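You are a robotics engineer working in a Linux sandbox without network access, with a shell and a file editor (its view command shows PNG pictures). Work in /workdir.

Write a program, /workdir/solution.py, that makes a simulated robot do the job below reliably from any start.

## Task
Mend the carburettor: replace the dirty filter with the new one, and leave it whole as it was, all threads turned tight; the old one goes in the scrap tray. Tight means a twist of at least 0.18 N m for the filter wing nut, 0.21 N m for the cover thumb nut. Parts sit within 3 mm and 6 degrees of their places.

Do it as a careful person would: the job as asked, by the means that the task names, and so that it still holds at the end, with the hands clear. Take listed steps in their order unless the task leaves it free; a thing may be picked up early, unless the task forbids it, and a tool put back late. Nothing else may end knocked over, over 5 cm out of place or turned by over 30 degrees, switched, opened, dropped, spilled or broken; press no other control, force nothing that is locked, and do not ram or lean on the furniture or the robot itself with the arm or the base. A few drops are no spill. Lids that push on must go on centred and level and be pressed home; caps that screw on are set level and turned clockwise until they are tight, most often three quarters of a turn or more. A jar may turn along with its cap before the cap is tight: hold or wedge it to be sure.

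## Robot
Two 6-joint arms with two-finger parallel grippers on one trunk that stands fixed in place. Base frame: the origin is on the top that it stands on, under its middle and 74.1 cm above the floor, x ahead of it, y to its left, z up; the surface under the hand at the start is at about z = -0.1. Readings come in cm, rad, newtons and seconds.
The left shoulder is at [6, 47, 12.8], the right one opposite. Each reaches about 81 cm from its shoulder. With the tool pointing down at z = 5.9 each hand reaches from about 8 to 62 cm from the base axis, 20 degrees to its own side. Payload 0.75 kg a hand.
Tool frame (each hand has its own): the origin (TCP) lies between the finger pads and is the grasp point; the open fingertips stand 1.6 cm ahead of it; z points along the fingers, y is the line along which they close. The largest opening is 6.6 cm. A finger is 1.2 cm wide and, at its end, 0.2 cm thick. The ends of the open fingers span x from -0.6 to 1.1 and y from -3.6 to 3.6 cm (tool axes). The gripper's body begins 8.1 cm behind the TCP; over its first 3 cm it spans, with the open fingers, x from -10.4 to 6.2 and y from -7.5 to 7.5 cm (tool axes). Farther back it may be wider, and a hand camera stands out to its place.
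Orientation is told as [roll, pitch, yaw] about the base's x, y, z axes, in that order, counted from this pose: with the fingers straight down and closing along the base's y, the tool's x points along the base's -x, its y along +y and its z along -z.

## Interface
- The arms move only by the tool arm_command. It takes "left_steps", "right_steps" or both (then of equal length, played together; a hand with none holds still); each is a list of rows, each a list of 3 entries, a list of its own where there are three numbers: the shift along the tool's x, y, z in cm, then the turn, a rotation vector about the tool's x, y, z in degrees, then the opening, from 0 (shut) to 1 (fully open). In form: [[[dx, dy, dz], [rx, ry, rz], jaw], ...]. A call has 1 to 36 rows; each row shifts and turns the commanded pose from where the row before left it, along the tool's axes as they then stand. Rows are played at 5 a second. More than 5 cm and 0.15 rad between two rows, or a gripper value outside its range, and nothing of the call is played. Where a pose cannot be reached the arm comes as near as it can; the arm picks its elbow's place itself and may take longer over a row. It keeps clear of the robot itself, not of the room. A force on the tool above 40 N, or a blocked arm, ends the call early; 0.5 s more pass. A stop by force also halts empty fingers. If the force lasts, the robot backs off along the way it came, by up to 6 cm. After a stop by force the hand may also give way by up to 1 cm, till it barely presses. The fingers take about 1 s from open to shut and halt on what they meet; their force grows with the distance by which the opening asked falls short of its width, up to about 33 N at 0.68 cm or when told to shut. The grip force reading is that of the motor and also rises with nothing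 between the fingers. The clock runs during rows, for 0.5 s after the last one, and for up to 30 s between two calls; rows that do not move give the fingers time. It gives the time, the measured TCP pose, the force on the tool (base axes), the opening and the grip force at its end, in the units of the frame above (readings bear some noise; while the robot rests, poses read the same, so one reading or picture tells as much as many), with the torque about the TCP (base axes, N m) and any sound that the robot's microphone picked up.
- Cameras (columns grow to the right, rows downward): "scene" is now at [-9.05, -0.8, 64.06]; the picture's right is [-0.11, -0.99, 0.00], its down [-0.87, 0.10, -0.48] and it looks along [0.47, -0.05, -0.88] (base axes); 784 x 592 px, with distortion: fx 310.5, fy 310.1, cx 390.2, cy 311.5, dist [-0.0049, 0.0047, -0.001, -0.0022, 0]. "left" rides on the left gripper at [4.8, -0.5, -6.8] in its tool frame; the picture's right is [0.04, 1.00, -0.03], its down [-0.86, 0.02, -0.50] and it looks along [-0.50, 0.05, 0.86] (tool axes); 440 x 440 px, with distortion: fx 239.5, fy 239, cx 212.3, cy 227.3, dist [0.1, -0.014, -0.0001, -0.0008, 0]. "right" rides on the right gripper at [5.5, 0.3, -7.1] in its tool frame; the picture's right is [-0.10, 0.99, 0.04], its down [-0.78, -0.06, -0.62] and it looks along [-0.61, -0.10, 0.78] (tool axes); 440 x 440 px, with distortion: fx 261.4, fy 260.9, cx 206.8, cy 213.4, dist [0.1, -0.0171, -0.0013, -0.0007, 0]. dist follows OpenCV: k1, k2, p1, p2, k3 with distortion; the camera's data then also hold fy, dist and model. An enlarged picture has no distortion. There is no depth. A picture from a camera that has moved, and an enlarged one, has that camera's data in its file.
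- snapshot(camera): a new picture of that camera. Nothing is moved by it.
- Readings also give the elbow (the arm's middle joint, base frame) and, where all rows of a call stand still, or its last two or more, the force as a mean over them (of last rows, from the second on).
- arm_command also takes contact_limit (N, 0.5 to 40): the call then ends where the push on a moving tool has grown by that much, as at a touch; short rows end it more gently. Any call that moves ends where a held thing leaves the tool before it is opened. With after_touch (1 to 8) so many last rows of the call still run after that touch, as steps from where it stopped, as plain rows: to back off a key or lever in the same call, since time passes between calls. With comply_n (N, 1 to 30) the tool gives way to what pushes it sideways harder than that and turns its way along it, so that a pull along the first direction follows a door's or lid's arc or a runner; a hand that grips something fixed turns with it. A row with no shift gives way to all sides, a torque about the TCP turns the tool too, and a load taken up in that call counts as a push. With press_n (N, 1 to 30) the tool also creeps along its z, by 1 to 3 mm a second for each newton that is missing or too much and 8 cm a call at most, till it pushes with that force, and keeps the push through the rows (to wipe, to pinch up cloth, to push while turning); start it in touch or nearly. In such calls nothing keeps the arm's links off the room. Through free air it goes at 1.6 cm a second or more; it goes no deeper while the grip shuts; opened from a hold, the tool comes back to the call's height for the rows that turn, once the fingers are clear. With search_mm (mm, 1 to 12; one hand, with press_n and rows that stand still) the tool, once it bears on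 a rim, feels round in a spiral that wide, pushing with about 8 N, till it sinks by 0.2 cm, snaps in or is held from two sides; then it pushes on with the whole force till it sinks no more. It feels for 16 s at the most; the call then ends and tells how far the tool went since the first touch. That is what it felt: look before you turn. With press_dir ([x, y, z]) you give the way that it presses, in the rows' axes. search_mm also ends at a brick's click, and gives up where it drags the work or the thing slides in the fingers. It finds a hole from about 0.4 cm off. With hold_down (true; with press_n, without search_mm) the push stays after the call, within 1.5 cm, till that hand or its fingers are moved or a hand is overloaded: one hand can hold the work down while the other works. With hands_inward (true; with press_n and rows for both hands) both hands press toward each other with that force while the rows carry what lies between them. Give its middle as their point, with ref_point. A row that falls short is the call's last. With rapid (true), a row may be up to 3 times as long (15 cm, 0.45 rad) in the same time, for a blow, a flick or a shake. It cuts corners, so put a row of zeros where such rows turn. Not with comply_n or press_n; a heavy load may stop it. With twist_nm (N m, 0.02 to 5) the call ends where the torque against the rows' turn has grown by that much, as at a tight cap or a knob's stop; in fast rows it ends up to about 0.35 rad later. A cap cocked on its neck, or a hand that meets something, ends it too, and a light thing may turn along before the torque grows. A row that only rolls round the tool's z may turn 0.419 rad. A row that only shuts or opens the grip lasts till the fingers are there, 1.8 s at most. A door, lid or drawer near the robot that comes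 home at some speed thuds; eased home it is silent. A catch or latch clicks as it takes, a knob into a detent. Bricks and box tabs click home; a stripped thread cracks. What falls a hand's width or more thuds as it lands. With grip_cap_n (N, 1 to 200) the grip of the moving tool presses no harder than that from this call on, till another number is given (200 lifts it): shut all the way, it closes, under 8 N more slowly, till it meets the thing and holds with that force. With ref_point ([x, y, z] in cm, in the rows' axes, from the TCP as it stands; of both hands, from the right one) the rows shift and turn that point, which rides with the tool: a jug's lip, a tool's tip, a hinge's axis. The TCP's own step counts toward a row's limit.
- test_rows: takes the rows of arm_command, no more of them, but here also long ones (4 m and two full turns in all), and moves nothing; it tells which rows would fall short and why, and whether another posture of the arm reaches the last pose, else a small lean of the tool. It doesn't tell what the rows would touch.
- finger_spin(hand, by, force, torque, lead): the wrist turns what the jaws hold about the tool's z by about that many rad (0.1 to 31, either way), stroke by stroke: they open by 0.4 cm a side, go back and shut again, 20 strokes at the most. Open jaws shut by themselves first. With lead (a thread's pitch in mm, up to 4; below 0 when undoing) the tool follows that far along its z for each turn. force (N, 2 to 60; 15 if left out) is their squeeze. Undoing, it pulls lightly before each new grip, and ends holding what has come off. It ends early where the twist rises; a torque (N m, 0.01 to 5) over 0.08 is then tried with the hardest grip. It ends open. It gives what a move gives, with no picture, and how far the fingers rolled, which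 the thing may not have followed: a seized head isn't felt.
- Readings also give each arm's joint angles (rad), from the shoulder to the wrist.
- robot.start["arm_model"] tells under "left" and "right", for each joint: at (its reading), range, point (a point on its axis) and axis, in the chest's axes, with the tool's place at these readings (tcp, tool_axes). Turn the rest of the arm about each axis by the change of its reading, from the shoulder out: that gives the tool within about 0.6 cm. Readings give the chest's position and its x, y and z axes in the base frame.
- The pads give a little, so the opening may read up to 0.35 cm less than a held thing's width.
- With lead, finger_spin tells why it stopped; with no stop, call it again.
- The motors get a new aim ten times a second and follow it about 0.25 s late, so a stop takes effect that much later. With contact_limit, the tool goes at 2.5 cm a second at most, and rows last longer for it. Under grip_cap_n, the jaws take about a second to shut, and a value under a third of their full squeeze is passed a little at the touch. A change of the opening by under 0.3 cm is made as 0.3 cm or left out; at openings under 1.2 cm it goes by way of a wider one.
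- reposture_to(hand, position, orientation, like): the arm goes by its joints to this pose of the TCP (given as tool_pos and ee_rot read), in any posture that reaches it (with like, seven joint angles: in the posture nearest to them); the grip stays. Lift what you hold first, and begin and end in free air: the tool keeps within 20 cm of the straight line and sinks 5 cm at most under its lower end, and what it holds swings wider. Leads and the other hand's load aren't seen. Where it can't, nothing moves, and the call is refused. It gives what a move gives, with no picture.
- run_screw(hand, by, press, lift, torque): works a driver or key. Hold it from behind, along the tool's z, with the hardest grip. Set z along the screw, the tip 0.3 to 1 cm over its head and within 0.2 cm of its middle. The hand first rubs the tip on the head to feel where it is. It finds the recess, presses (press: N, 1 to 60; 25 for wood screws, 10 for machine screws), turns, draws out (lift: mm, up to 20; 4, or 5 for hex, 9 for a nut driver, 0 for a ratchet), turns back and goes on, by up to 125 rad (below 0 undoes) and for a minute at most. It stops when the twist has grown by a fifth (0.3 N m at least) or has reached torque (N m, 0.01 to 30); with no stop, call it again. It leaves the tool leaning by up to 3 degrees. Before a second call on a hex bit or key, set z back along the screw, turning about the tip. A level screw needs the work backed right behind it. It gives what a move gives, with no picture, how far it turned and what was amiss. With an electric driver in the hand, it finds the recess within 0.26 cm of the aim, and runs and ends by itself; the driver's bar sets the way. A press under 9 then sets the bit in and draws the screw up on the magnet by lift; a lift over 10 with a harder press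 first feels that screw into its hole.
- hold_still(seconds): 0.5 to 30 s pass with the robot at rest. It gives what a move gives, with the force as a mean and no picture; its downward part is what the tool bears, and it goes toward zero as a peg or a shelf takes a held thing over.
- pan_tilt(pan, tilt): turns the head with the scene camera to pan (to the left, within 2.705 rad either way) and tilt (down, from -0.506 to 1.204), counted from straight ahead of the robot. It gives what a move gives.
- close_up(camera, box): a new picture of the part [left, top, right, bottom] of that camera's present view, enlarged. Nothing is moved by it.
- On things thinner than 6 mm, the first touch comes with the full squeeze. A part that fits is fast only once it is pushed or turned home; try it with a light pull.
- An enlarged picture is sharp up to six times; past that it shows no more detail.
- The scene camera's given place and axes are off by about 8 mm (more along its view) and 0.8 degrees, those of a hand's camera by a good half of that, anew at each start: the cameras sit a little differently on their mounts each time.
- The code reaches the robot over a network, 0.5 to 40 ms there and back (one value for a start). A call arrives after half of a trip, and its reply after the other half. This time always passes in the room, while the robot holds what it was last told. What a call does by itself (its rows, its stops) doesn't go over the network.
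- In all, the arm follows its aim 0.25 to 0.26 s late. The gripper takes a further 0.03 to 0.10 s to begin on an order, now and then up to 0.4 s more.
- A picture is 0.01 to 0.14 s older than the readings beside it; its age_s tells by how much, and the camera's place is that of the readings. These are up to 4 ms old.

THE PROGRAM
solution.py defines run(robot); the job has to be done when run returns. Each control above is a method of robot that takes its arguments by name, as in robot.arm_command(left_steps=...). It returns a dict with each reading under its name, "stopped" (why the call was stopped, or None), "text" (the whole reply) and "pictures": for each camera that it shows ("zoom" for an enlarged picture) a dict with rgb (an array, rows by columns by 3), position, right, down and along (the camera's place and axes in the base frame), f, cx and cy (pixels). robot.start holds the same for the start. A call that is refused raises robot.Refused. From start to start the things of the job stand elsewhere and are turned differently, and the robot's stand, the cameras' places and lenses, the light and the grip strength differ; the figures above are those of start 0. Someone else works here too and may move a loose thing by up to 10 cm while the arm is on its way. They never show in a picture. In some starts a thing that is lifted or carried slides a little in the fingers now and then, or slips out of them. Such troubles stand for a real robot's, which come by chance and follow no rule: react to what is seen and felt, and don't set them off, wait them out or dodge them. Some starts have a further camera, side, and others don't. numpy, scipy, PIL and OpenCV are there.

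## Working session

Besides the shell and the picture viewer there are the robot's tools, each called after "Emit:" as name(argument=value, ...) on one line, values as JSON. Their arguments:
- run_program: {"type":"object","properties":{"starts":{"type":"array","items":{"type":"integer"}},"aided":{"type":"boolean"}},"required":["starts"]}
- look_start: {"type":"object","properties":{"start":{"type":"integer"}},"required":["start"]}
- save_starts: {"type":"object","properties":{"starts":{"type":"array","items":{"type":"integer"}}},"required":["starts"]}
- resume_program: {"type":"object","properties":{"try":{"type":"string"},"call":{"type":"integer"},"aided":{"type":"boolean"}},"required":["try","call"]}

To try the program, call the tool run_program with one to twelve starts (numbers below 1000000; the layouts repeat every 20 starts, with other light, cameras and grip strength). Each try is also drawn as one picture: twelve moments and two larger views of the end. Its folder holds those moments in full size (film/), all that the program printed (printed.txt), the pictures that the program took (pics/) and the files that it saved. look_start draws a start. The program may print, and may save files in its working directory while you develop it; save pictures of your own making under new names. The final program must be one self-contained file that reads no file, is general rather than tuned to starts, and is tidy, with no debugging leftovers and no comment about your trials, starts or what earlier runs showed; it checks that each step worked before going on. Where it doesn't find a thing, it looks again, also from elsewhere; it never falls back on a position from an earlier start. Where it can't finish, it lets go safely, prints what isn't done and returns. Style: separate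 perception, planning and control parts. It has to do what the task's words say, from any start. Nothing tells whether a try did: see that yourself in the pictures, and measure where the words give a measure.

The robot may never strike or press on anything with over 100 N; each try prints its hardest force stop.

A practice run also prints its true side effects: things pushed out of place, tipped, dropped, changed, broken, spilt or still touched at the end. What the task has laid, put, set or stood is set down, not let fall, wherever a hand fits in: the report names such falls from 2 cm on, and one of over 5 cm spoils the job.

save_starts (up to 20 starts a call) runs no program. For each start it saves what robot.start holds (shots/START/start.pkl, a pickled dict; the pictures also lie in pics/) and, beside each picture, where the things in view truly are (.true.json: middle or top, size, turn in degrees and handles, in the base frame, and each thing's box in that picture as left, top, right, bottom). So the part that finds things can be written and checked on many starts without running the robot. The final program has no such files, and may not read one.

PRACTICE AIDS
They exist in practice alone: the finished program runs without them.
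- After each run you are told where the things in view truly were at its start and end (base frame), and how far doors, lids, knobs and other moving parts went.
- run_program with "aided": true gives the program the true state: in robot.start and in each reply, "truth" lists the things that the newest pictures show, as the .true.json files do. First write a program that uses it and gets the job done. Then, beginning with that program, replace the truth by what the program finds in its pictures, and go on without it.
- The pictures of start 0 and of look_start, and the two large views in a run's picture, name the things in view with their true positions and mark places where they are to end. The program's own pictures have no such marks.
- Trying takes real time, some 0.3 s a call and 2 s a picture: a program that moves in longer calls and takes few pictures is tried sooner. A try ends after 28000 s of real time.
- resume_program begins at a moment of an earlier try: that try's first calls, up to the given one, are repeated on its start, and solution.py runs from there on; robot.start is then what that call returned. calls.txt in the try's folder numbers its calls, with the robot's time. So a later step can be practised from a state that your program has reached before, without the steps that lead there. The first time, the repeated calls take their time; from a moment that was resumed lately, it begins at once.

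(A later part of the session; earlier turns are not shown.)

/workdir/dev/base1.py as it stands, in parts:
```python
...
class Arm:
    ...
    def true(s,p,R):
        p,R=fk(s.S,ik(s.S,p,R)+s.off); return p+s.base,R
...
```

```bash
cd /workdir; D=$(ls -d runs/* | tail -1); echo $D; grep -v ^settle $D/log.txt | grep -v "gap=[456]" | grep -v ^touch | grep -v "^   " | cut -c1-600; grep -i "sound\|crack\|heard" $D/log.txt | cut -c1-300; grep arm_command $D/calls.txt | tail -1
```

```text
runs/015_start0
[(-75, 0.71, 1.43), (-79, 0.8, 1.44), (-84, 0.87, 1.46), (-89, 1.01, 1.46), (-92, 0.71, 1.5), (-93, 0.67, 1.57), (-95, 0.83, 1.58), (-100, 0.86, 1.64), (-104, 0.84, 1.64), (-109, 0.87, 1.65), (-114, 0.86, 1.67), (-118, 0.89, 1.69), (-121, 1.27, 1.75), (-125, 1.11, 1.83)] ([30.7, 7.7, 15.4], -125.0, 0)
grip   t=696.5 p=[15.17 21.32  9.33] z=[-0.06 -0.32] yaw=-71 e=[0.14 0.07 0.15] F=[0.0, 0.2, 2.4] Mz=-0.01 gap=3.91 gf=22.1  
off [-0.06  0.   -4.7 ] ([30.4, 7.4, 25.5], -95.0, 1)
[0.3, 0, 0] [ 0.27 -0.01 15.48] ([31.1, 7.7, 15.5], -97.0, 0) -> [ 0.25  0.01 14.4 ] ([31.1, 7.6, 14.4], -97.0, 1)
[0.2, 0, 0] [ 0.19 -0.01 15.38] ([31.0, 7.6, 15.4], -97.0, 1) -> [ 0.14 -0.   14.28] ([30.9, 7.6, 14.3], -97.0, 1)
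[-0.2, 0, 0] [-0.25 -0.03 15.53] ([30.6, 7.6, 15.5], -97.0, 1) -> [-0.17  0.01 14.09] ([30.7, 7.6, 14.1], -97.0, 1)
[0, 0.2, 0] [ 0.03  0.19 15.49] ([30.9, 7.8, 15.5], -97.0, 1) -> [-0.14  0.09 13.58] ([30.7, 7.7, 13.6], -97.0, 1)
[0, -0.2, 0] [ 0.   -0.18 15.5 ] ([30.8, 7.5, 15.5], -98.0, 1) -> [ 0.05 -0.23 14.43] ([30.9, 7.4, 14.4], -98.0, 1)
([31.3, 7.5, 14.6], -98.0, 1)
search t=797.4 p=[30.76  7.62 18.  ] z=[ 1.78 -0.99] yaw=-59 e=[-0.68 -0.14 -1.37] F=[0.0, 0.2, 1.6] Mz=0.0 gap=3.82 gf=19.7 stopped in row 5 (left hand): it sank and bears again, or is held from two sides; the commanded pose is now the measured one the left tool went since the first touch: [-0.41, 0.05, -1.36]
([30.8, 7.6, 13.3], -101.0, 0)
([30.8, 7.6, 13.3], -101.0, 0)
grip   t=813.3 p=[26.69 24.68  1.69] z=[ 0.29 -0.37] yaw=-47 e=[-0.04 -0.21  0.16] F=[0.3, 0.5, 1.8] Mz=-0.05 gap=2.88 gf=22.0  
roll   t=821.5 p=[30.85  7.85 23.03] z=[-0.06  0.1 ] yaw=103 e=[0.14 0.15 0.03] F=[-3.0, 6.3, -3.1] Mz=-0.1 gap=2.88 gf=22.5  
off [-0.05  0.05 -0.93] ([30.8, 7.9, 22.1], 126.0, 1)
[0.3, 0, 0] [ 0.31  0.02 20.14] ([31.0, 7.7, 20.2], 127.0, 1) -> [ 0.36 -0.01 19.34] ([31.1, 7.6, 19.4], 127.0, 1)
[0.2, 0, 0] [ 0.23  0.04 19.97] ([31.0, 7.7, 20.0], 126.0, 1) -> [ 0.28 -0.05 19.31] ([31.0, 7.6, 19.4], 126.0, 1)
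[-0.2, 0, 0] [-0.29  0.11 19.96] ([30.4, 7.8, 20.0], 126.0, 1) -> [-0.05  0.02 19.27] ([30.7, 7.7, 19.3], 126.0, 0)
[0, 0.2, 0] [ 0.01  0.19 20.01] ([30.7, 7.9, 20.0], 126.0, 0) -> [-0.05  0.08 19.32] ([30.7, 7.7, 19.3], 126.0, 0)
[0, -0.2, 0] [ 0.02 -0.23 19.99] ([30.8, 7.4, 20.0], 126.0, 1) -> [ 0.1  -0.31 19.33] ([30.9, 7.3, 19.3], 126.0, 0)
[0.1, 0, 0] [ 0.12  0.03 20.08] ([30.9, 7.6, 20.1], 126.0, 1) -> [ 0.23 -0.2  19.35] ([31.0, 7.4, 19.3], 126.0, 0)
[-0.1, 0, 0] [-0.13 -0.02 19.98] ([30.6, 7.6, 19.9], 126.0, 0) -> [-0.03  0.02 19.34] ([30.7, 7.7, 19.3], 126.0, 0)
[0, 0, 0] [ 0.    0.01 19.97] ([30.7, 7.7, 19.9], 126.0, 0) -> [-0.02  0.02 19.35] ([30.7, 7.7, 19.3], 126.0, 0)
roll   t=910.8 p=[30.75  7.68 20.17] z=[0.52 0.95] yaw=144 e=[0.12 0.02 0.22] F=[0.6, -0.8, -1.1] Mz=0.11 gap=2.88 gf=22.6  
([30.7, 7.7, 19.2], 166.0, 0)
pull   t=912.1 p=[30.76  7.67 20.18] z=[-0.05  1.74] yaw=143 e=[ 0.13  0.01 -0.96] F=[-3.1, 7.4, -16.2] Mz=0.14 gap=2.88 gf=22.3  
([30.7, 7.7, 19.2], 166.0, 0)
grip   t=919.5 p=[30.7   7.59 19.73] z=[-0.02  1.62] yaw=102 e=[ 0.08 -0.07 -0.61] F=[1.6, -2.9, -0.4] Mz=-0.04 gap=2.88 gf=22.6  
roll   t=927.3 p=[30.78  7.65 19.72] z=[0.11 1.55] yaw=143 e=[ 0.16 -0.01 -0.53] F=[1.4, -3.9, -0.5] Mz=0.15 gap=2.88 gf=22.6  
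([30.7, 7.7, 19.1], -150.0, 0)
grip   t=933.4 p=[30.7   7.62 19.8 ] z=[-0.    1.51] yaw=102 e=[ 0.08 -0.04 -0.45] F=[0.1, -0.5, 0.6] Mz=-0.13 gap=2.9 gf=22.6  
roll   t=941.1 p=[30.77  7.65 19.77] z=[0.17 1.52] yaw=143 e=[ 0.15 -0.01 -0.39] F=[2.4, -2.3, 0.1] Mz=0.13 gap=2.88 gf=21.5  
([30.7, 7.7, 19.0], -106.0, 0)
grip   t=947.5 p=[30.7   7.69 19.78] z=[0.   1.75] yaw=102 e=[ 0.08  0.03 -0.38] F=[2.6, -5.4, 2.0] Mz=0.01 gap=2.93 gf=23.0  
roll   t=955.2 p=[30.76  7.67 19.78] z=[-0.08  1.56] yaw=143 e=[ 0.13  0.01 -0.29] F=[0.8, -1.7, -0.8] Mz=0.13 gap=2.88 gf=21.8  
([30.7, 7.7, 18.9], -61.0, 0)
grip   t=961.5 p=[30.68  7.66 19.87] z=[-0.12  1.6 ] yaw=102 e=[ 0.06  0.   -0.2 ] F=[2.1, -4.1, 1.4] Mz=-0.03 gap=2.93 gf=22.7  
roll   t=969.3 p=[30.77  7.65 19.86] z=[0.08 1.43] yaw=143 e=[ 0.14 -0.01 -0.12] F=[-0.2, -0.4, -3.6] Mz=0.15 gap=2.88 gf=21.4  
([30.7, 7.7, 18.9], -16.0, 0)
grip   t=975.4 p=[30.7   7.69 19.86] z=[0.04 1.64] yaw=102 e=[ 0.08  0.03 -0.12] F=[-1.2, 2.5, -0.3] Mz=-0.03 gap=2.93 gf=22.3  
roll   t=983.9 p=[30.75  7.68 19.81] z=[-0.03  1.66] yaw=143 e=[ 0.12  0.02 -0.08] F=[0.3, -0.3, -0.4] Mz=0.18 gap=2.88 gf=21.5  
([30.7, 7.7, 18.8], 29.0, 0)
grip   t=990.4 p=[30.69  7.67 19.86] z=[-0.07  1.61] yaw=102 e=[ 0.07  0.01 -0.03] F=[2.0, -2.4, 0.2] Mz=-0.05 gap=2.93 gf=22.4  
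roll   t=993.8 p=[30.6   7.68 19.84] z=[-0.16  1.7 ] yaw=15 e=[-0.02  0.02  0.04] F=[0.7, -1.1, 0.5] Mz=-0.46 gap=2.88 gf=21.2 stopped in row 10 (left hand): the torque grew by the amount asked; the commanded pose is now the measured one 
([30.7, 7.7, 18.7], -54.0, 0)
grip   t=997.8 p=[30.72  7.7  19.84] z=[0.08 1.74] yaw=-56 e=[0.12 0.02 0.  ] F=[-2.7, 5.9, 0.6] Mz=-0.01 gap=3.09 gf=22.4  
[(-53, 0.32, 3.08), (-53, 0.21, 2.98), (-53, 0.14, 2.9), (-53, 0.45, 2.88), (-56, 0.57, 2.88), (-58, 0.65, 2.88), (-60, 0.6, 2.94), (-60, 0.66, 2.98), (-60, 0.33, 2.97), (-60, 0.26, 2.91), (-60, 0.28, 2.81), (-60, 0.35, 2.76), (-60, 0.48, 2.74), (-60, 0.52, 2.7), (-61, 0.01, 2.21), (-60, -0.08, 0.0), (-60, 0.13, 0.0), (-60, 0.06, 0.0), (-60, 0.13, 0.0), (-60, 0.11, 0.0), (-60, 0.11, 0.0), (-60, 0.11, 0.0), (-60, 0.07, 0.0), (-60, 0.07, 0.0)] ([30.7, 7.7, 18.7], -60.0, 0)
([30.8, 7.6, 13.3], -101.0, 0)
999 1016.6 s arm_command
```

```bash
cd /workdir && ls && ls dev runs && cat dev/base1.py && cat solution.py | head -50
```

```text
dev
pics
runs
shots
solution.py
start0
dev:
base0.py
base1.py
cal0.pkl
cal20.pkl
cal40.pkl
calib1.py
calib2.py
fric.py
mont.py
plotfr.py

runs:
002_start13
004_start0
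005_start0
005_start20
005_start40
006_start0
006_start14
006_start6
007_start0
008_start0
009_start0
010_start0
011_start0
012_start0
013_start0
014_start0
015_start0
import numpy as np, pickle, cv2, sys
from scipy.spatial.transform import Rotation as Rot
np.set_printoptions(precision=2,suppress=True,linewidth=200)
R0=np.diag([-1.,1,-1]); UP=np.array([0,0,1.])
L1=np.hypot(30,6);L2=30;L3=20
def rot(v): return cv2.Rodrigues(np.asarray(v,float))[0]
def rvec(R): return Rot.from_matrix(R).as_rotvec()
def Rz(a):return rot([0,0,a])
def Ry(a):return rot([0,a,0])
def ik(S,p,R):
    w=p-L3*R[:,2]-S; a=np.arctan2(w[1],w[0]); d=np.linalg.norm(w); el=np.arcsin(w[2]/d); d=min(d,L1+L2-1e-3)
    u=el+np.arccos((L1**2+d*d-L2**2)/(2*L1*d)); b=np.pi-np.arccos((L1**2+L2**2-d*d)/(2*L1*L2))
    M=(Rz(a)@Ry(np.pi/2-u+b)).T@R
    return np.array([a,np.pi/2-u,b,np.arctan2(M[1,2],M[0,2]),np.arccos(M[2,2]),np.arctan2(M[2,1],-M[2,0])])
def fk(S,q):
    R=Rz(q[0])@Ry(q[1]);E=S+L1*R[:,2];R=R@Ry(q[2]);W=E+L2*R[:,2];R=R@Rz(q[3])@Ry(q[4])@Rz(q[5])
    return W+L3*R[:,2],R
LOG=open('log.txt','w')
def log(*a): print(*a,file=LOG,flush=True)
class Arm:
    def __init__(s,robot,h,off=np.zeros(6),base=np.zeros(3)):
        s.robot=robot; s.h=h; s.S=np.array([6,47 if h=='left' else -47,12.8]); s.off=np.array(off); s.base=np.array(base)
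        s.take(robot.start); s.resync(); s.jaw=s.r[h+'_finger_gap']/6.6 if s.r[h+'_grip_force']<3 else 0.0; s.jaw=min(s.jaw,1)
    def resync(s): s.cp,s.cR=s.rp.copy(),s.rR.copy()
    def true(s,p,R):
        p,R=fk(s.S,ik(s.S,p,R)+s.off); return p+s.base,R
    def read(s,p,R): return fk(s.S,ik(s.S,p-s.base,R)-s.off)
    def take(s,r):
        s.r=r; s.rp=np.array(r[s.h+'_tool_pos'],float); s.rR=Rot.from_euler('xyz',r[s.h+'_ee_rot']).as_matrix()@R0
        s.p,s.R=s.true(s.rp,s.rR)
    def upd(s,r,tag=''):
        s.take(r)
        std=('clock','left_','right_','chest','head','left joints','right joints','stop')
        extra=' | '.join(l for l in r['text'].split('\n') if not l.startswith(std))
        log(f"{tag:6s} t={r['clock']:.1f} p={s.p} z={np.degrees(s.R[:2,2])} yaw={np.degrees(np.arctan2(-s.R[1,0],-s.R[0,0])):.0f} e={s.rp-s.cp} F={r[s.h+'_ft_force']} Mz={r[s.h+'_moment'][2]} gap={r[s.h+'_finger_gap']} gf={r[s.h+'_grip_force']} {r['stopped'] or ''} {extra}")
    def down(s,p,yaw=0,tilt=0):
        a=np.arctan2(p[1]-s.S[1],p[0]-s.S[0]); return Rz(a)@Ry(-np.radians(tilt))@Rz(np.radians(yaw))@R0
    def send(s,poses,tag='',still=0,**kw):
        rows=[]
        for p,R in poses:
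            rows.append([(s.cR.T@(p-s.cp)).tolist(),np.degrees(rvec(s.cR.T@R)).tolist(),float(s.jaw)]); s.cp,s.cR=p,R
        rows+=[[[0,0,0],[0,0,0],float(s.jaw)]]*still
        for i in range(0,len(rows),36):
            r=s.robot.arm_command(**{s.h+'_steps':rows[i:i+36]},**kw); s.upd(r,tag)
            if r['stopped']: s.resync(); break
        return r
    def move(s,p,R=None,jaw=None,step=2.5,**kw):
        p0,Ra=s.true(s.cp,s.cR); p=np.array(p,float); R=Ra if R is None else R
        if jaw is not None: s.jaw=jaw
        v=rvec(Ra.T@R); n=int(max(1,np.ceil(np.linalg.norm(p-p0)/step),np.ceil(np.linalg.norm(v)/0.13)))
        return s.send([s.read(p0+(p-p0)*t,Ra@rot(v*t)) for t in np.arange(1,n+1)/n],**kw)
    def shift(s,d,**kw): return s.move(s.true(s.cp,s.cR)[0]+d,**kw)
    def grip(s,jaw,**kw):
        s.jaw=jaw; return s.send([],still=1,tag='grip',**kw)
    def settle(s,p,tol=.04,ztol=.15):
        for i in range(12):
            e=p-s.p
            if np.hypot(*e[:2])<tol and abs(e[2])<ztol: break
            cp,cR=s.cp.copy(),s.cR
            if abs(e[2])>ztol: cp[2]+=e[2]*.8
            if np.hypot(*e[:2])>.25: cp[:2]+=e[:2]*.8
            else:
                dR=rot(np.cross(cR[:,2],[e[0],e[1],0])/L3); cp=cp+(dR-np.eye(3))@cR[:,2]*L3; cR=dR@cR
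            s.send([(cp,cR)],tag='settle')
    def spin(s,**kw):
        r=s.robot.finger_spin(hand=s.h,**kw); s.upd(r,'spin'); s.resync(); return r
def truth(r,n):
    t=[t for t in r['truth'] if t['name']==n and 'centre' in t]
    return t[0] if t else None
def zoom(robot,cam,X,half,names=()):
    p=robot.snapshot(camera=cam)['pictures'][cam]
    Y=np.array([p['right'],p['down'],p['along']])@(np.array(X)-p['position']); u=Y[:2]/Y[2]*p['f']+[p['cx'],p['cy']]; h=half*p['f']/Y[2]
    H,W=p['rgb'].shape[:2]; u=np.clip(u,h,[W-h,H-h])
    r=robot.close_up(camera=cam,box=[int(v) for v in (u[0]-h,u[1]-h,u[0]+h,u[1]+h)])
    log('   truth',cam,[(t['name'],t['centre'],t['yaw'],t['tilt']) for t in r['truth'] if 'centre' in t and any(k in t['name'] for k in names)])
    return r
def setup(robot):
    A=Arm(robot,'left',np.radians([.92,.2,-.24,-3.04,-1.86,0]),[-.73,.32,0]); B=Arm(robot,'right'); return A,B
C=np.array([30.7,7.7,0])
def roll(A,deg,rise=0,step=20,**kw):
    n=int(np.ceil(abs(deg)/step)); p,R=A.cp,A.cR
    return A.send([(p+UP*rise*t,R@Rz(np.radians(deg)*t)) for t in np.arange(1,n+1)/n],tag='roll',**kw)
def q6(A): return np.degrees(ik(A.S,A.cp,A.cR)[5])
PN=np.array([27,25,0.]);PC=np.array([15,22,0.]);PW=np.array([30,33,0.])
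def tr(A,n):
    t=truth(A.r,n); return (t['centre'],t['yaw'],t['tilt']) if t else None
def tc(A,n): return np.array(truth(A.r,n)['centre'])
def down(A,n=12):
    z0=A.r['left_ft_force'][2]
    for i in range(n):
        A.shift([0,0,-.25],tag='settle')
        if A.r['left_ft_force'][2]>max(z0,2)+4.5: break
    log('touch',A.p,A.r['left_ft_force'])
def lower(A,xy,zs,tol=.06):
    for z in zs:
        A.shift([0,0,z-A.p[2]],step=.5,tag='settle'); A.settle(np.r_[xy[:2],z],tol if z==zs[-1] else .12,.12 if z==zs[-1] else .4)
import numpy as np, pickle, cv2, sys
from scipy.spatial.transform import Rotation as Rot
np.set_printoptions(precision=2,suppress=True,linewidth=200)
R0=np.diag([-1.,1,-1]); UP=np.array([0,0,1.])
L1=np.hypot(30,6);L2=30;L3=20
def rot(v): return cv2.Rodrigues(np.asarray(v,float))[0]
def rvec(R): return Rot.from_matrix(R).as_rotvec()
def Rz(a):return rot([0,0,a])
def Ry(a):return rot([0,a,0])
def ik(S,p,R):
    w=p-L3*R[:,2]-S; a=np.arctan2(w[1],w[0]); d=np.linalg.norm(w); el=np.arcsin(w[2]/d); d=min(d,L1+L2-1e-3)
    u=el+np.arccos((L1**2+d*d-L2**2)/(2*L1*d)); b=np.pi-np.arccos((L1**2+L2**2-d*d)/(2*L1*L2))
    M=(Rz(a)@Ry(np.pi/2-u+b)).T@R
    return np.array([a,np.pi/2-u,b,np.arctan2(M[1,2],M[0,2]),np.arccos(M[2,2]),np.arctan2(M[2,1],-M[2,0])])
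def fk(S,q):
    R=Rz(q[0])@Ry(q[1]);E=S+L1*R[:,2];R=R@Ry(q[2]);W=E+L2*R[:,2];R=R@Rz(q[3])@Ry(q[4])@Rz(q[5])
    return W+L3*R[:,2],R
LOG=open('log.txt','w')
def log(*a): print(*a,file=LOG,flush=True)
class Arm:
    def __init__(s,robot,h,off=np.zeros(6),base=np.zeros(3)):
        s.robot=robot; s.h=h; s.S=np.array([6,47 if h=='left' else -47,12.8]); s.off=np.array(off); s.base=np.array(base)
        s.take(robot.start); s.resync(); s.jaw=s.r[h+'_finger_gap']/6.6 if s.r[h+'_grip_force']<3 else 0.0; s.jaw=min(s.jaw,1)
    def resync(s): s.cp,s.cR=s.rp.copy(),s.rR.copy()
    def true(s,p,R):
        p,R=fk(s.S,ik(s.S,p,R)+s.off); return p+s.base,R
    def read(s,p,R): return fk(s.S,ik(s.S,p-s.base,R)-s.off)
    def take(s,r):
        s.r=r; s.rp=np.array(r[s.h+'_tool_pos'],float); s.rR=Rot.from_euler('xyz',r[s.h+'_ee_rot']).as_matrix()@R0
        s.p,s.R=s.true(s.rp,s.rR)
    def upd(s,r,tag=''):
        s.take(r)
        std=('clock','left_','right_','chest','head','left joints','right joints','stop')
        extra=' | '.join(l for l in r['text'].split('\n') if not l.startswith(std))
        log(f"{tag:6s} t={r['clock']:.1f} p={s.p} z={np.degrees(s.R[:2,2])} yaw={np.degrees(np.arctan2(-s.R[1,0],-s.R[0,0])):.0f} e={s.rp-s.cp} F={r[s.h+'_ft_force']} Mz={r[s.h+'_moment'][2]} gap={r[s.h+'_finger_gap']} gf={r[s.h+'_grip_force']} {r['stopped'] or ''} {extra}")
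    def down(s,p,yaw=0,tilt=0):
        a=np.arctan2(p[1]-s.S[1],p[0]-s.S[0]); return Rz(a)@Ry(-np.radians(tilt))@Rz(np.radians(yaw))@R0
    def send(s,poses,tag='',still=0,**kw):
        rows=[]
        for p,R in poses:
            rows.append([(s.cR.T@(p-s.cp)).tolist(),np.degrees(rvec(s.cR.T@R)).tolist(),float(s.jaw)]); s.cp,s.cR=p,R
        rows+=[[[0,0,0],[0,0,0],float(s.jaw)]]*still
        for i in range(0,len(rows),36):
            r=s.robot.arm_command(**{s.h+'_steps':rows[i:i+36]},**kw); s.upd(r,tag)
            if r['stopped']: s.resync(); break
        return r
    def move(s,p,R=None,jaw=None,step=2.5,**kw):
        p0,Ra=s.true(s.cp,s.cR); p=np.array(p,float); R=Ra if R is None else R
        if jaw is not None: s.jaw=jaw
        v=rvec(Ra.T@R); n=int(max(1,np.ceil(np.linalg.norm(p-p0)/step),np.ceil(np.linalg.norm(v)/0.13)))
```

```bash
cd /workdir && cat dev/calib2.py && cat dev/mont.py && ls shots/0 shots/0/pics && cat shots/0/pics/000_scene.true.json
```

```text
import cv2,numpy as np,pickle,sys,json
from scipy.spatial.transform import Rotation as Rot
from scipy.optimize import least_squares
np.set_printoptions(precision=2,suppress=True,linewidth=150)
rv=lambda w:cv2.Rodrigues(np.asarray(w,float))[0]
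def chain(m,q):
    R=np.eye(3);t=np.zeros(3);P=[];A=[]
    for i in (0,1,3,4,5,6):
        a=np.array(m['axis'][i]);a/=np.linalg.norm(a);p=np.array(m['point'][i])+[0,0,12.8]
        P.append(R@p+t);A.append(R@a); Ri=rv(a*(q[i]-m['at'][i])); t=t+R@(p-Ri@p); R=R@Ri
    return np.array(P),np.array(A),R@(np.array(m['tcp'])+[0,0,12.8])+t
Ds=[pickle.load(open(f'dev/cal{s}.pkl','rb')) for s in (0,20,40)]
for D,s in zip(Ds,(0,20,40)):
    raw=pickle.load(open(f'runs/005_start{s}/log.pkl','rb'))['log']
    for e in D['log']:
        p=e['pic'];K=np.array([[p['f'],0,p['cx']],[0,p['fy'],p['cy']],[0,0,1]])
        e['n']=cv2.undistortPointsIter(e['px'][::4].reshape(-1,1,2),K,p['dist'],None,None,(3,50,1e-9)).reshape(-1,2); e['A']=e['A'][::4]
        e['P'],e['Ax'],tcp=chain(D['model']['left'],e['q']); e['fkerr']=tcp-e['p']
        e['Rc0']=Rot.from_matrix(np.array([p['right'],p['down'],p['along']]).T).as_matrix()
        P,A=e['P'],e['Ax']; g=np.array([0,0,-9.81])
        ms=[(0.8,P[1]+.7*(P[2]-P[1]),1),(0.75,P[2]+.55*(P[4]-P[2]),3),(0.85,P[4]+.45*(tcp-P[4])-1.0*e['R'][:,0],5)]
        e['tau']=np.array([sum(A[j]@np.cross(c-P[j],m*g)/100 for m,c,k in ms if k>=j) for j in range(6)])
        e['ring']=None
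        rgb=[r for r in raw if np.allclose(r['p'],e['p']) and np.allclose(r['R'],e['R'])][0]['pic']['rgb'].astype('f4')
        if e['tag']!='low':
            Y=(np.array([30.7,7.7,19.6])+[-.8,0,0]-e['c'])@e['Rc']; u=cv2.projectPoints(Y[None],np.zeros(3),np.zeros(3),K,p['dist'])[0].ravel()
            ye=np.clip((np.minimum(rgb[...,0],rgb[...,1])-rgb[...,2]),0,None); yy,xx=np.mgrid[:440,:440]
            for rad in (1.8,.9,.8):
                w=ye*(np.hypot(xx-u[0],yy-u[1])<rad*p['f']/Y[2]); w=np.clip(w/max(w.max(),1),.3,.5)-.3
                if w.sum()<3: break
                u=np.array([(w*xx).sum(),(w*yy).sum()])/w.sum()
            else:
                if Y[2]<18: e['ring']=cv2.undistortPoints(u.reshape(1,1,2),K,p['dist']).ravel()
    print('fk err',np.abs([e['fkerr'] for e in D['log']]).max(0),len(D['log']),sum(e['ring'] is not None for e in D['log']))
o,u,v=Ds[0]['leaf']
def pts(g,A):
    a=(A-[21,15])/20; B=A-[21,15]+np.c_[g[6]*a[:,1],g[7]*a[:,1]]+(A-[21,15])*(g[8]*a[:,:1]+g[9]*a[:,1:])/20
    return o+21*u+15*v+g[:3]+(B[:,:1]*u+B[:,1:]*v)@rv(np.radians(g[3:6])).T
def cam(e,x):
    dq=np.radians(x[:6]+x[6:12]*e['tau']); R=np.eye(3);t=np.zeros(3)
    for j in range(6):
        Ri=rv(e['Ax'][j]*dq[j]); t=t+R@(e['P'][j]-Ri@e['P'][j]);R=R@Ri
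    Rb=rv(np.radians(x[24:27])); t=Rb@(t-e['P'][0])+e['P'][0]+x[21:24]; R=Rb@R
    c=R@(e['pic']['position']+e['R']@x[12:15])+t
    return c,R@e['Rc0']@rv(np.radians(x[15:18])),R@e['p']+t,R
def res1(e,g,x,c,R):
    X=pts(g,e['A']);n=e['n'];w=np.ones(len(n))
    if e['ring'] is not None: X=np.r_[X,[np.array([30.7,7.7,19.6])+g[10:13]]];n=np.r_[n,[e['ring']]];w=np.r_[w,1]
    Y=(X-c)@R
    return ((Y[:,:2]/Y[:,2:]*(1+x[18]/100)+x[19:21]/240-n)*w[:,None]).ravel()*240/.2
sig=np.r_[[3]*6,[1]*6,[.5]*3,[.6]*3,[1,3,3],[float(sys.argv[1])]*6]
def res(z):
    g=z[:13];r=[g/np.r_[2,.1,.3,.2,3,.4,.3,.3,.3,.3,.03,.03,.03]]
    c=pts(g,np.array([[0,30.],[42,30],[0,0]])); r.append(np.array([c[0,2]-c[1,2],(c[2,2]-c[0,2])/np.linalg.norm(c[2]-c[0])*30-30*np.cos(np.radians(30))])/.003)
    for k,D in enumerate(Ds):
        x=z[13+27*k:40+27*k]; r.append(x/sig)
        key=(g.tobytes(),x.tobytes())
        if key not in cache: 
            if len(cache)>400: cache.clear()
            cache[key]=np.concatenate([res1(e,g,x,*cam(e,x)[:2]) for e in D['log']])
        r.append(cache[key])
    return np.concatenate(r)
cache={}
z=least_squares(res,np.zeros(13+81),max_nfev=8).x
f=least_squares(res,z,loss='cauchy',f_scale=2,max_nfev=30);z=f.x;g=z[:13]
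print('g',g,'med res px',np.median(abs(f.fun))*.2)
for k,D in enumerate(Ds):
    x=z[13+27*k:40+27*k]; print('off',x[:6],'flex',x[6:12],'\n  cam',x[12:15],x[15:18],'intr',x[18:21],'base',x[21:])
    W=[];E=[]
    for e in D['log']:
        c,R,tcp,dR=cam(e,x)
        w=least_squares(lambda w:res1(e,g,x,tcp+rv(np.radians(w[3:]))@(c-tcp)+w[:3],rv(np.radians(w[3:]))@R),np.zeros(6),loss='cauchy',f_scale=2).x
        W.append(w);E.append(np.r_[tcp-e['p'],np.degrees(Rot.from_matrix(dR).as_rotvec())])
    W=np.array(W);E=np.array(E)
    print('  resid rms near',W[:21].std(0)*[10,10,10,1,1,1],'all',np.median(abs(W),0)*1.48*[10,10,10,1,1,1]); print('  err near',E[2],'low',E[-1])
import sys,cv2,numpy as np
def mont(ims,out,cols=4,size=None):
    if size is None: size=ims[0].shape[1]
    ims=[cv2.resize(i,(size,int(i.shape[0]*size/i.shape[1])),interpolation=cv2.INTER_AREA) for i in ims]
    h=max(i.shape[0] for i in ims); rows=(len(ims)+cols-1)//cols
    W=np.zeros((rows*h,min(cols,len(ims))*size,3),np.uint8)
    for k,i in enumerate(ims): W[(k//cols)*h:(k//cols)*h+i.shape[0],(k%cols)*size:(k%cols+1)*size]=i
    cv2.imwrite(out,W)
if __name__=='__main__':
    import os
    ims=[]
    for f in sys.argv[4:]:
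        i=cv2.imread(f); cv2.putText(i,os.path.basename(f)[:-4],(4,22),0,0.7,(0,255,255),2); ims.append(i)
    mont(ims,sys.argv[1],int(sys.argv[2]),int(sys.argv[3]))
shots/0:
pics
start.pkl

shots/0/pics:
000_left.json
000_left.png
000_left.true.json
000_right.json
000_right.png
000_right.true.json
000_scene.json
000_scene.png
000_scene.true.json
{"time_s": 0.0, "things": [{"name": "new filter", "centre": [17.5, 2.0, 2.8], "size": [5.6, 5.6, 5.8], "yaw": 49.0, "tilt": 0, "foot_top_z": [-0.1, 5.7], "box": [351, 322, 379, 358]}, {"name": "filter cover", "centre": [30.7, 7.7, 13.3], "size": [8.6, 8.6, 9.2], "yaw": -93.0, "tilt": 0, "foot_top_z": [8.7, 17.9], "box": [305, 239, 353, 293]}, {"name": "cover thumb nut", "centre": [30.7, 7.7, 18.8], "size": [3.2, 3.2, 1.6], "yaw": 178.0, "tilt": 0, "foot_top_z": [18.0, 19.6], "box": [315, 236, 333, 254]}, {"name": "scrap tray", "top": [23.3, -22.6, 0.3], "size": [12.0, 10.0], "yaw": -91.0}, {"name": "leaflet", "centre": [47.5, 7.2, 13.2], "size": [42.0, 19.3, 26.5], "yaw": -96.0, "tilt": 0, "foot_top_z": [-0.1, 26.5], "box": [227, 133, 424, 273]}, {"name": "scrap tray", "centre": [23.3, -22.6, 1.5], "size": [13.0, 11.0, 3.2], "yaw": -91.0, "tilt": 0, "foot_top_z": [-0.1, 3.1], "box": [439, 284, 506, 334]}]}
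```

```bash
cd /workdir && python dev/mont.py /tmp/m.png 4 480 $(for i in 0 1 2 3 4 5 6 7 8 9 10 11 12 13 14 15 16 17 18 19; do cp shots/$i/pics/000_scene.png /tmp/s$i.png; echo /tmp/s$i.png; done) && python - <<'E'
import json,numpy as np,pickle
for i in range(20):
    t=json.load(open(f'shots/{i}/pics/000_scene.true.json'))['things']
    d={x['name']:x for x in t if 'centre' in x}
    for c in ('left','right'):
        for x in json.load(open(f'shots/{i}/pics/000_{c}.true.json'))['things']:
            if 'centre' in x: d.setdefault(x['name'],x)
    s=pickle.load(open(f'shots/{i}/start.pkl','rb'))
    def f(n):
        if n not in d: return n+' none'
        c=np.array(d[n]['centre']); return f"({c[0]:5.1f},{c[1]:5.1f}) L{np.hypot(c[0]-6,c[1]-47):3.0f} R{np.hypot(c[0]-6,c[1]+47):3.0f}"
    print(i,'carb',f('filter cover'),'| new',f('new filter'),'| tray',f('scrap tray'),d['scrap tray']['yaw'],'| leaf',d['leaflet']['centre'][:2],d['leaflet']['yaw'],list(s['pictures']),s['left_tool_pos'],s['head pan, tilt'],[n for n in d if n not in('new filter','filter cover','cover thumb nut','scrap tray','leaflet')])
E
```

```text
0 carb ( 30.7,  7.7) L 46 R 60 | new ( 17.5,  2.0) L 46 R 50 | tray ( 23.3,-22.6) L 72 R 30 -91.0 | leaf [47.5, 7.2] -96.0 ['scene', 'right', 'left'] [27.17, 10.2, 34.33] [-0.115, 1.073] []
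1 carb ( 27.9, 12.6) L 41 R 63 | new ( 32.0, -2.8) L 56 R 51 | tray ( 25.8,-15.4) L 65 R 37 -65.0 | leaf [49.1, 25.4] -79.0 ['scene', 'right', 'left'] [26.39, 11.87, 33.83] [-0.215, 1.098] []
2 carb ( 18.1,  6.9) L 42 R 55 | new ( 29.7, -1.9) L 54 R 51 | tray ( 21.4,-15.1) L 64 R 35 180.0 | leaf [48.8, 12.1] -90.0 ['scene', 'right', 'left'] [30.03, 46.97, 33.32] [0.15, 1.192] []
3 carb ( 30.2, 13.1) L 42 R 65 | new ( 20.4,  6.4) L 43 R 55 | tray ( 32.5,-11.8) L 64 R 44 -171.0 | leaf [53.0, 1.7] -88.0 ['scene', 'right', 'left'] [30.66, 17.82, 33.76] [-0.288, 0.948] []
4 carb ( 32.7, 11.5) L 44 R 64 | new ( 33.1, -1.1) L 55 R 53 | tray ( 25.2,-19.3) L 69 R 34 -85.0 | leaf [56.1, 19.6] -78.0 ['scene', 'right', 'left'] [25.98, 12.88, 33.71] [-0.248, 0.869] []
5 carb ( 28.4,  9.1) L 44 R 60 | new ( 30.7, -8.7) L 61 R 46 | tray ( 20.7,-21.4) L 70 R 30 -95.0 | leaf [60.2, 0.6] -86.0 ['scene', 'right', 'left'] [30.05, 46.98, 33.6] [-0.106, 1.056] []
6 carb ( 22.9, 12.0) L 39 R 61 | new ( 32.5, -6.6) L 60 R 48 | tray ( 18.4,-17.0) L 65 R 32 -94.0 | leaf [49.9, 3.2] -85.0 ['scene', 'right', 'left'] [25.8, 13.25, 33.92] [-0.328, 0.902] []
7 carb ( 29.1, 12.2) L 42 R 64 | new ( 24.2,  3.3) L 47 R 53 | tray ( 27.5,-18.4) L 69 R 36 -79.0 | leaf [56.8, 2.7] -89.0 ['scene', 'right', 'left'] [30.1, 18.81, 33.59] [0.028, 0.969] []Traceback (most recent call last):
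  File "<stdin>", line 12, in <module>
KeyError: 'leaflet'
```

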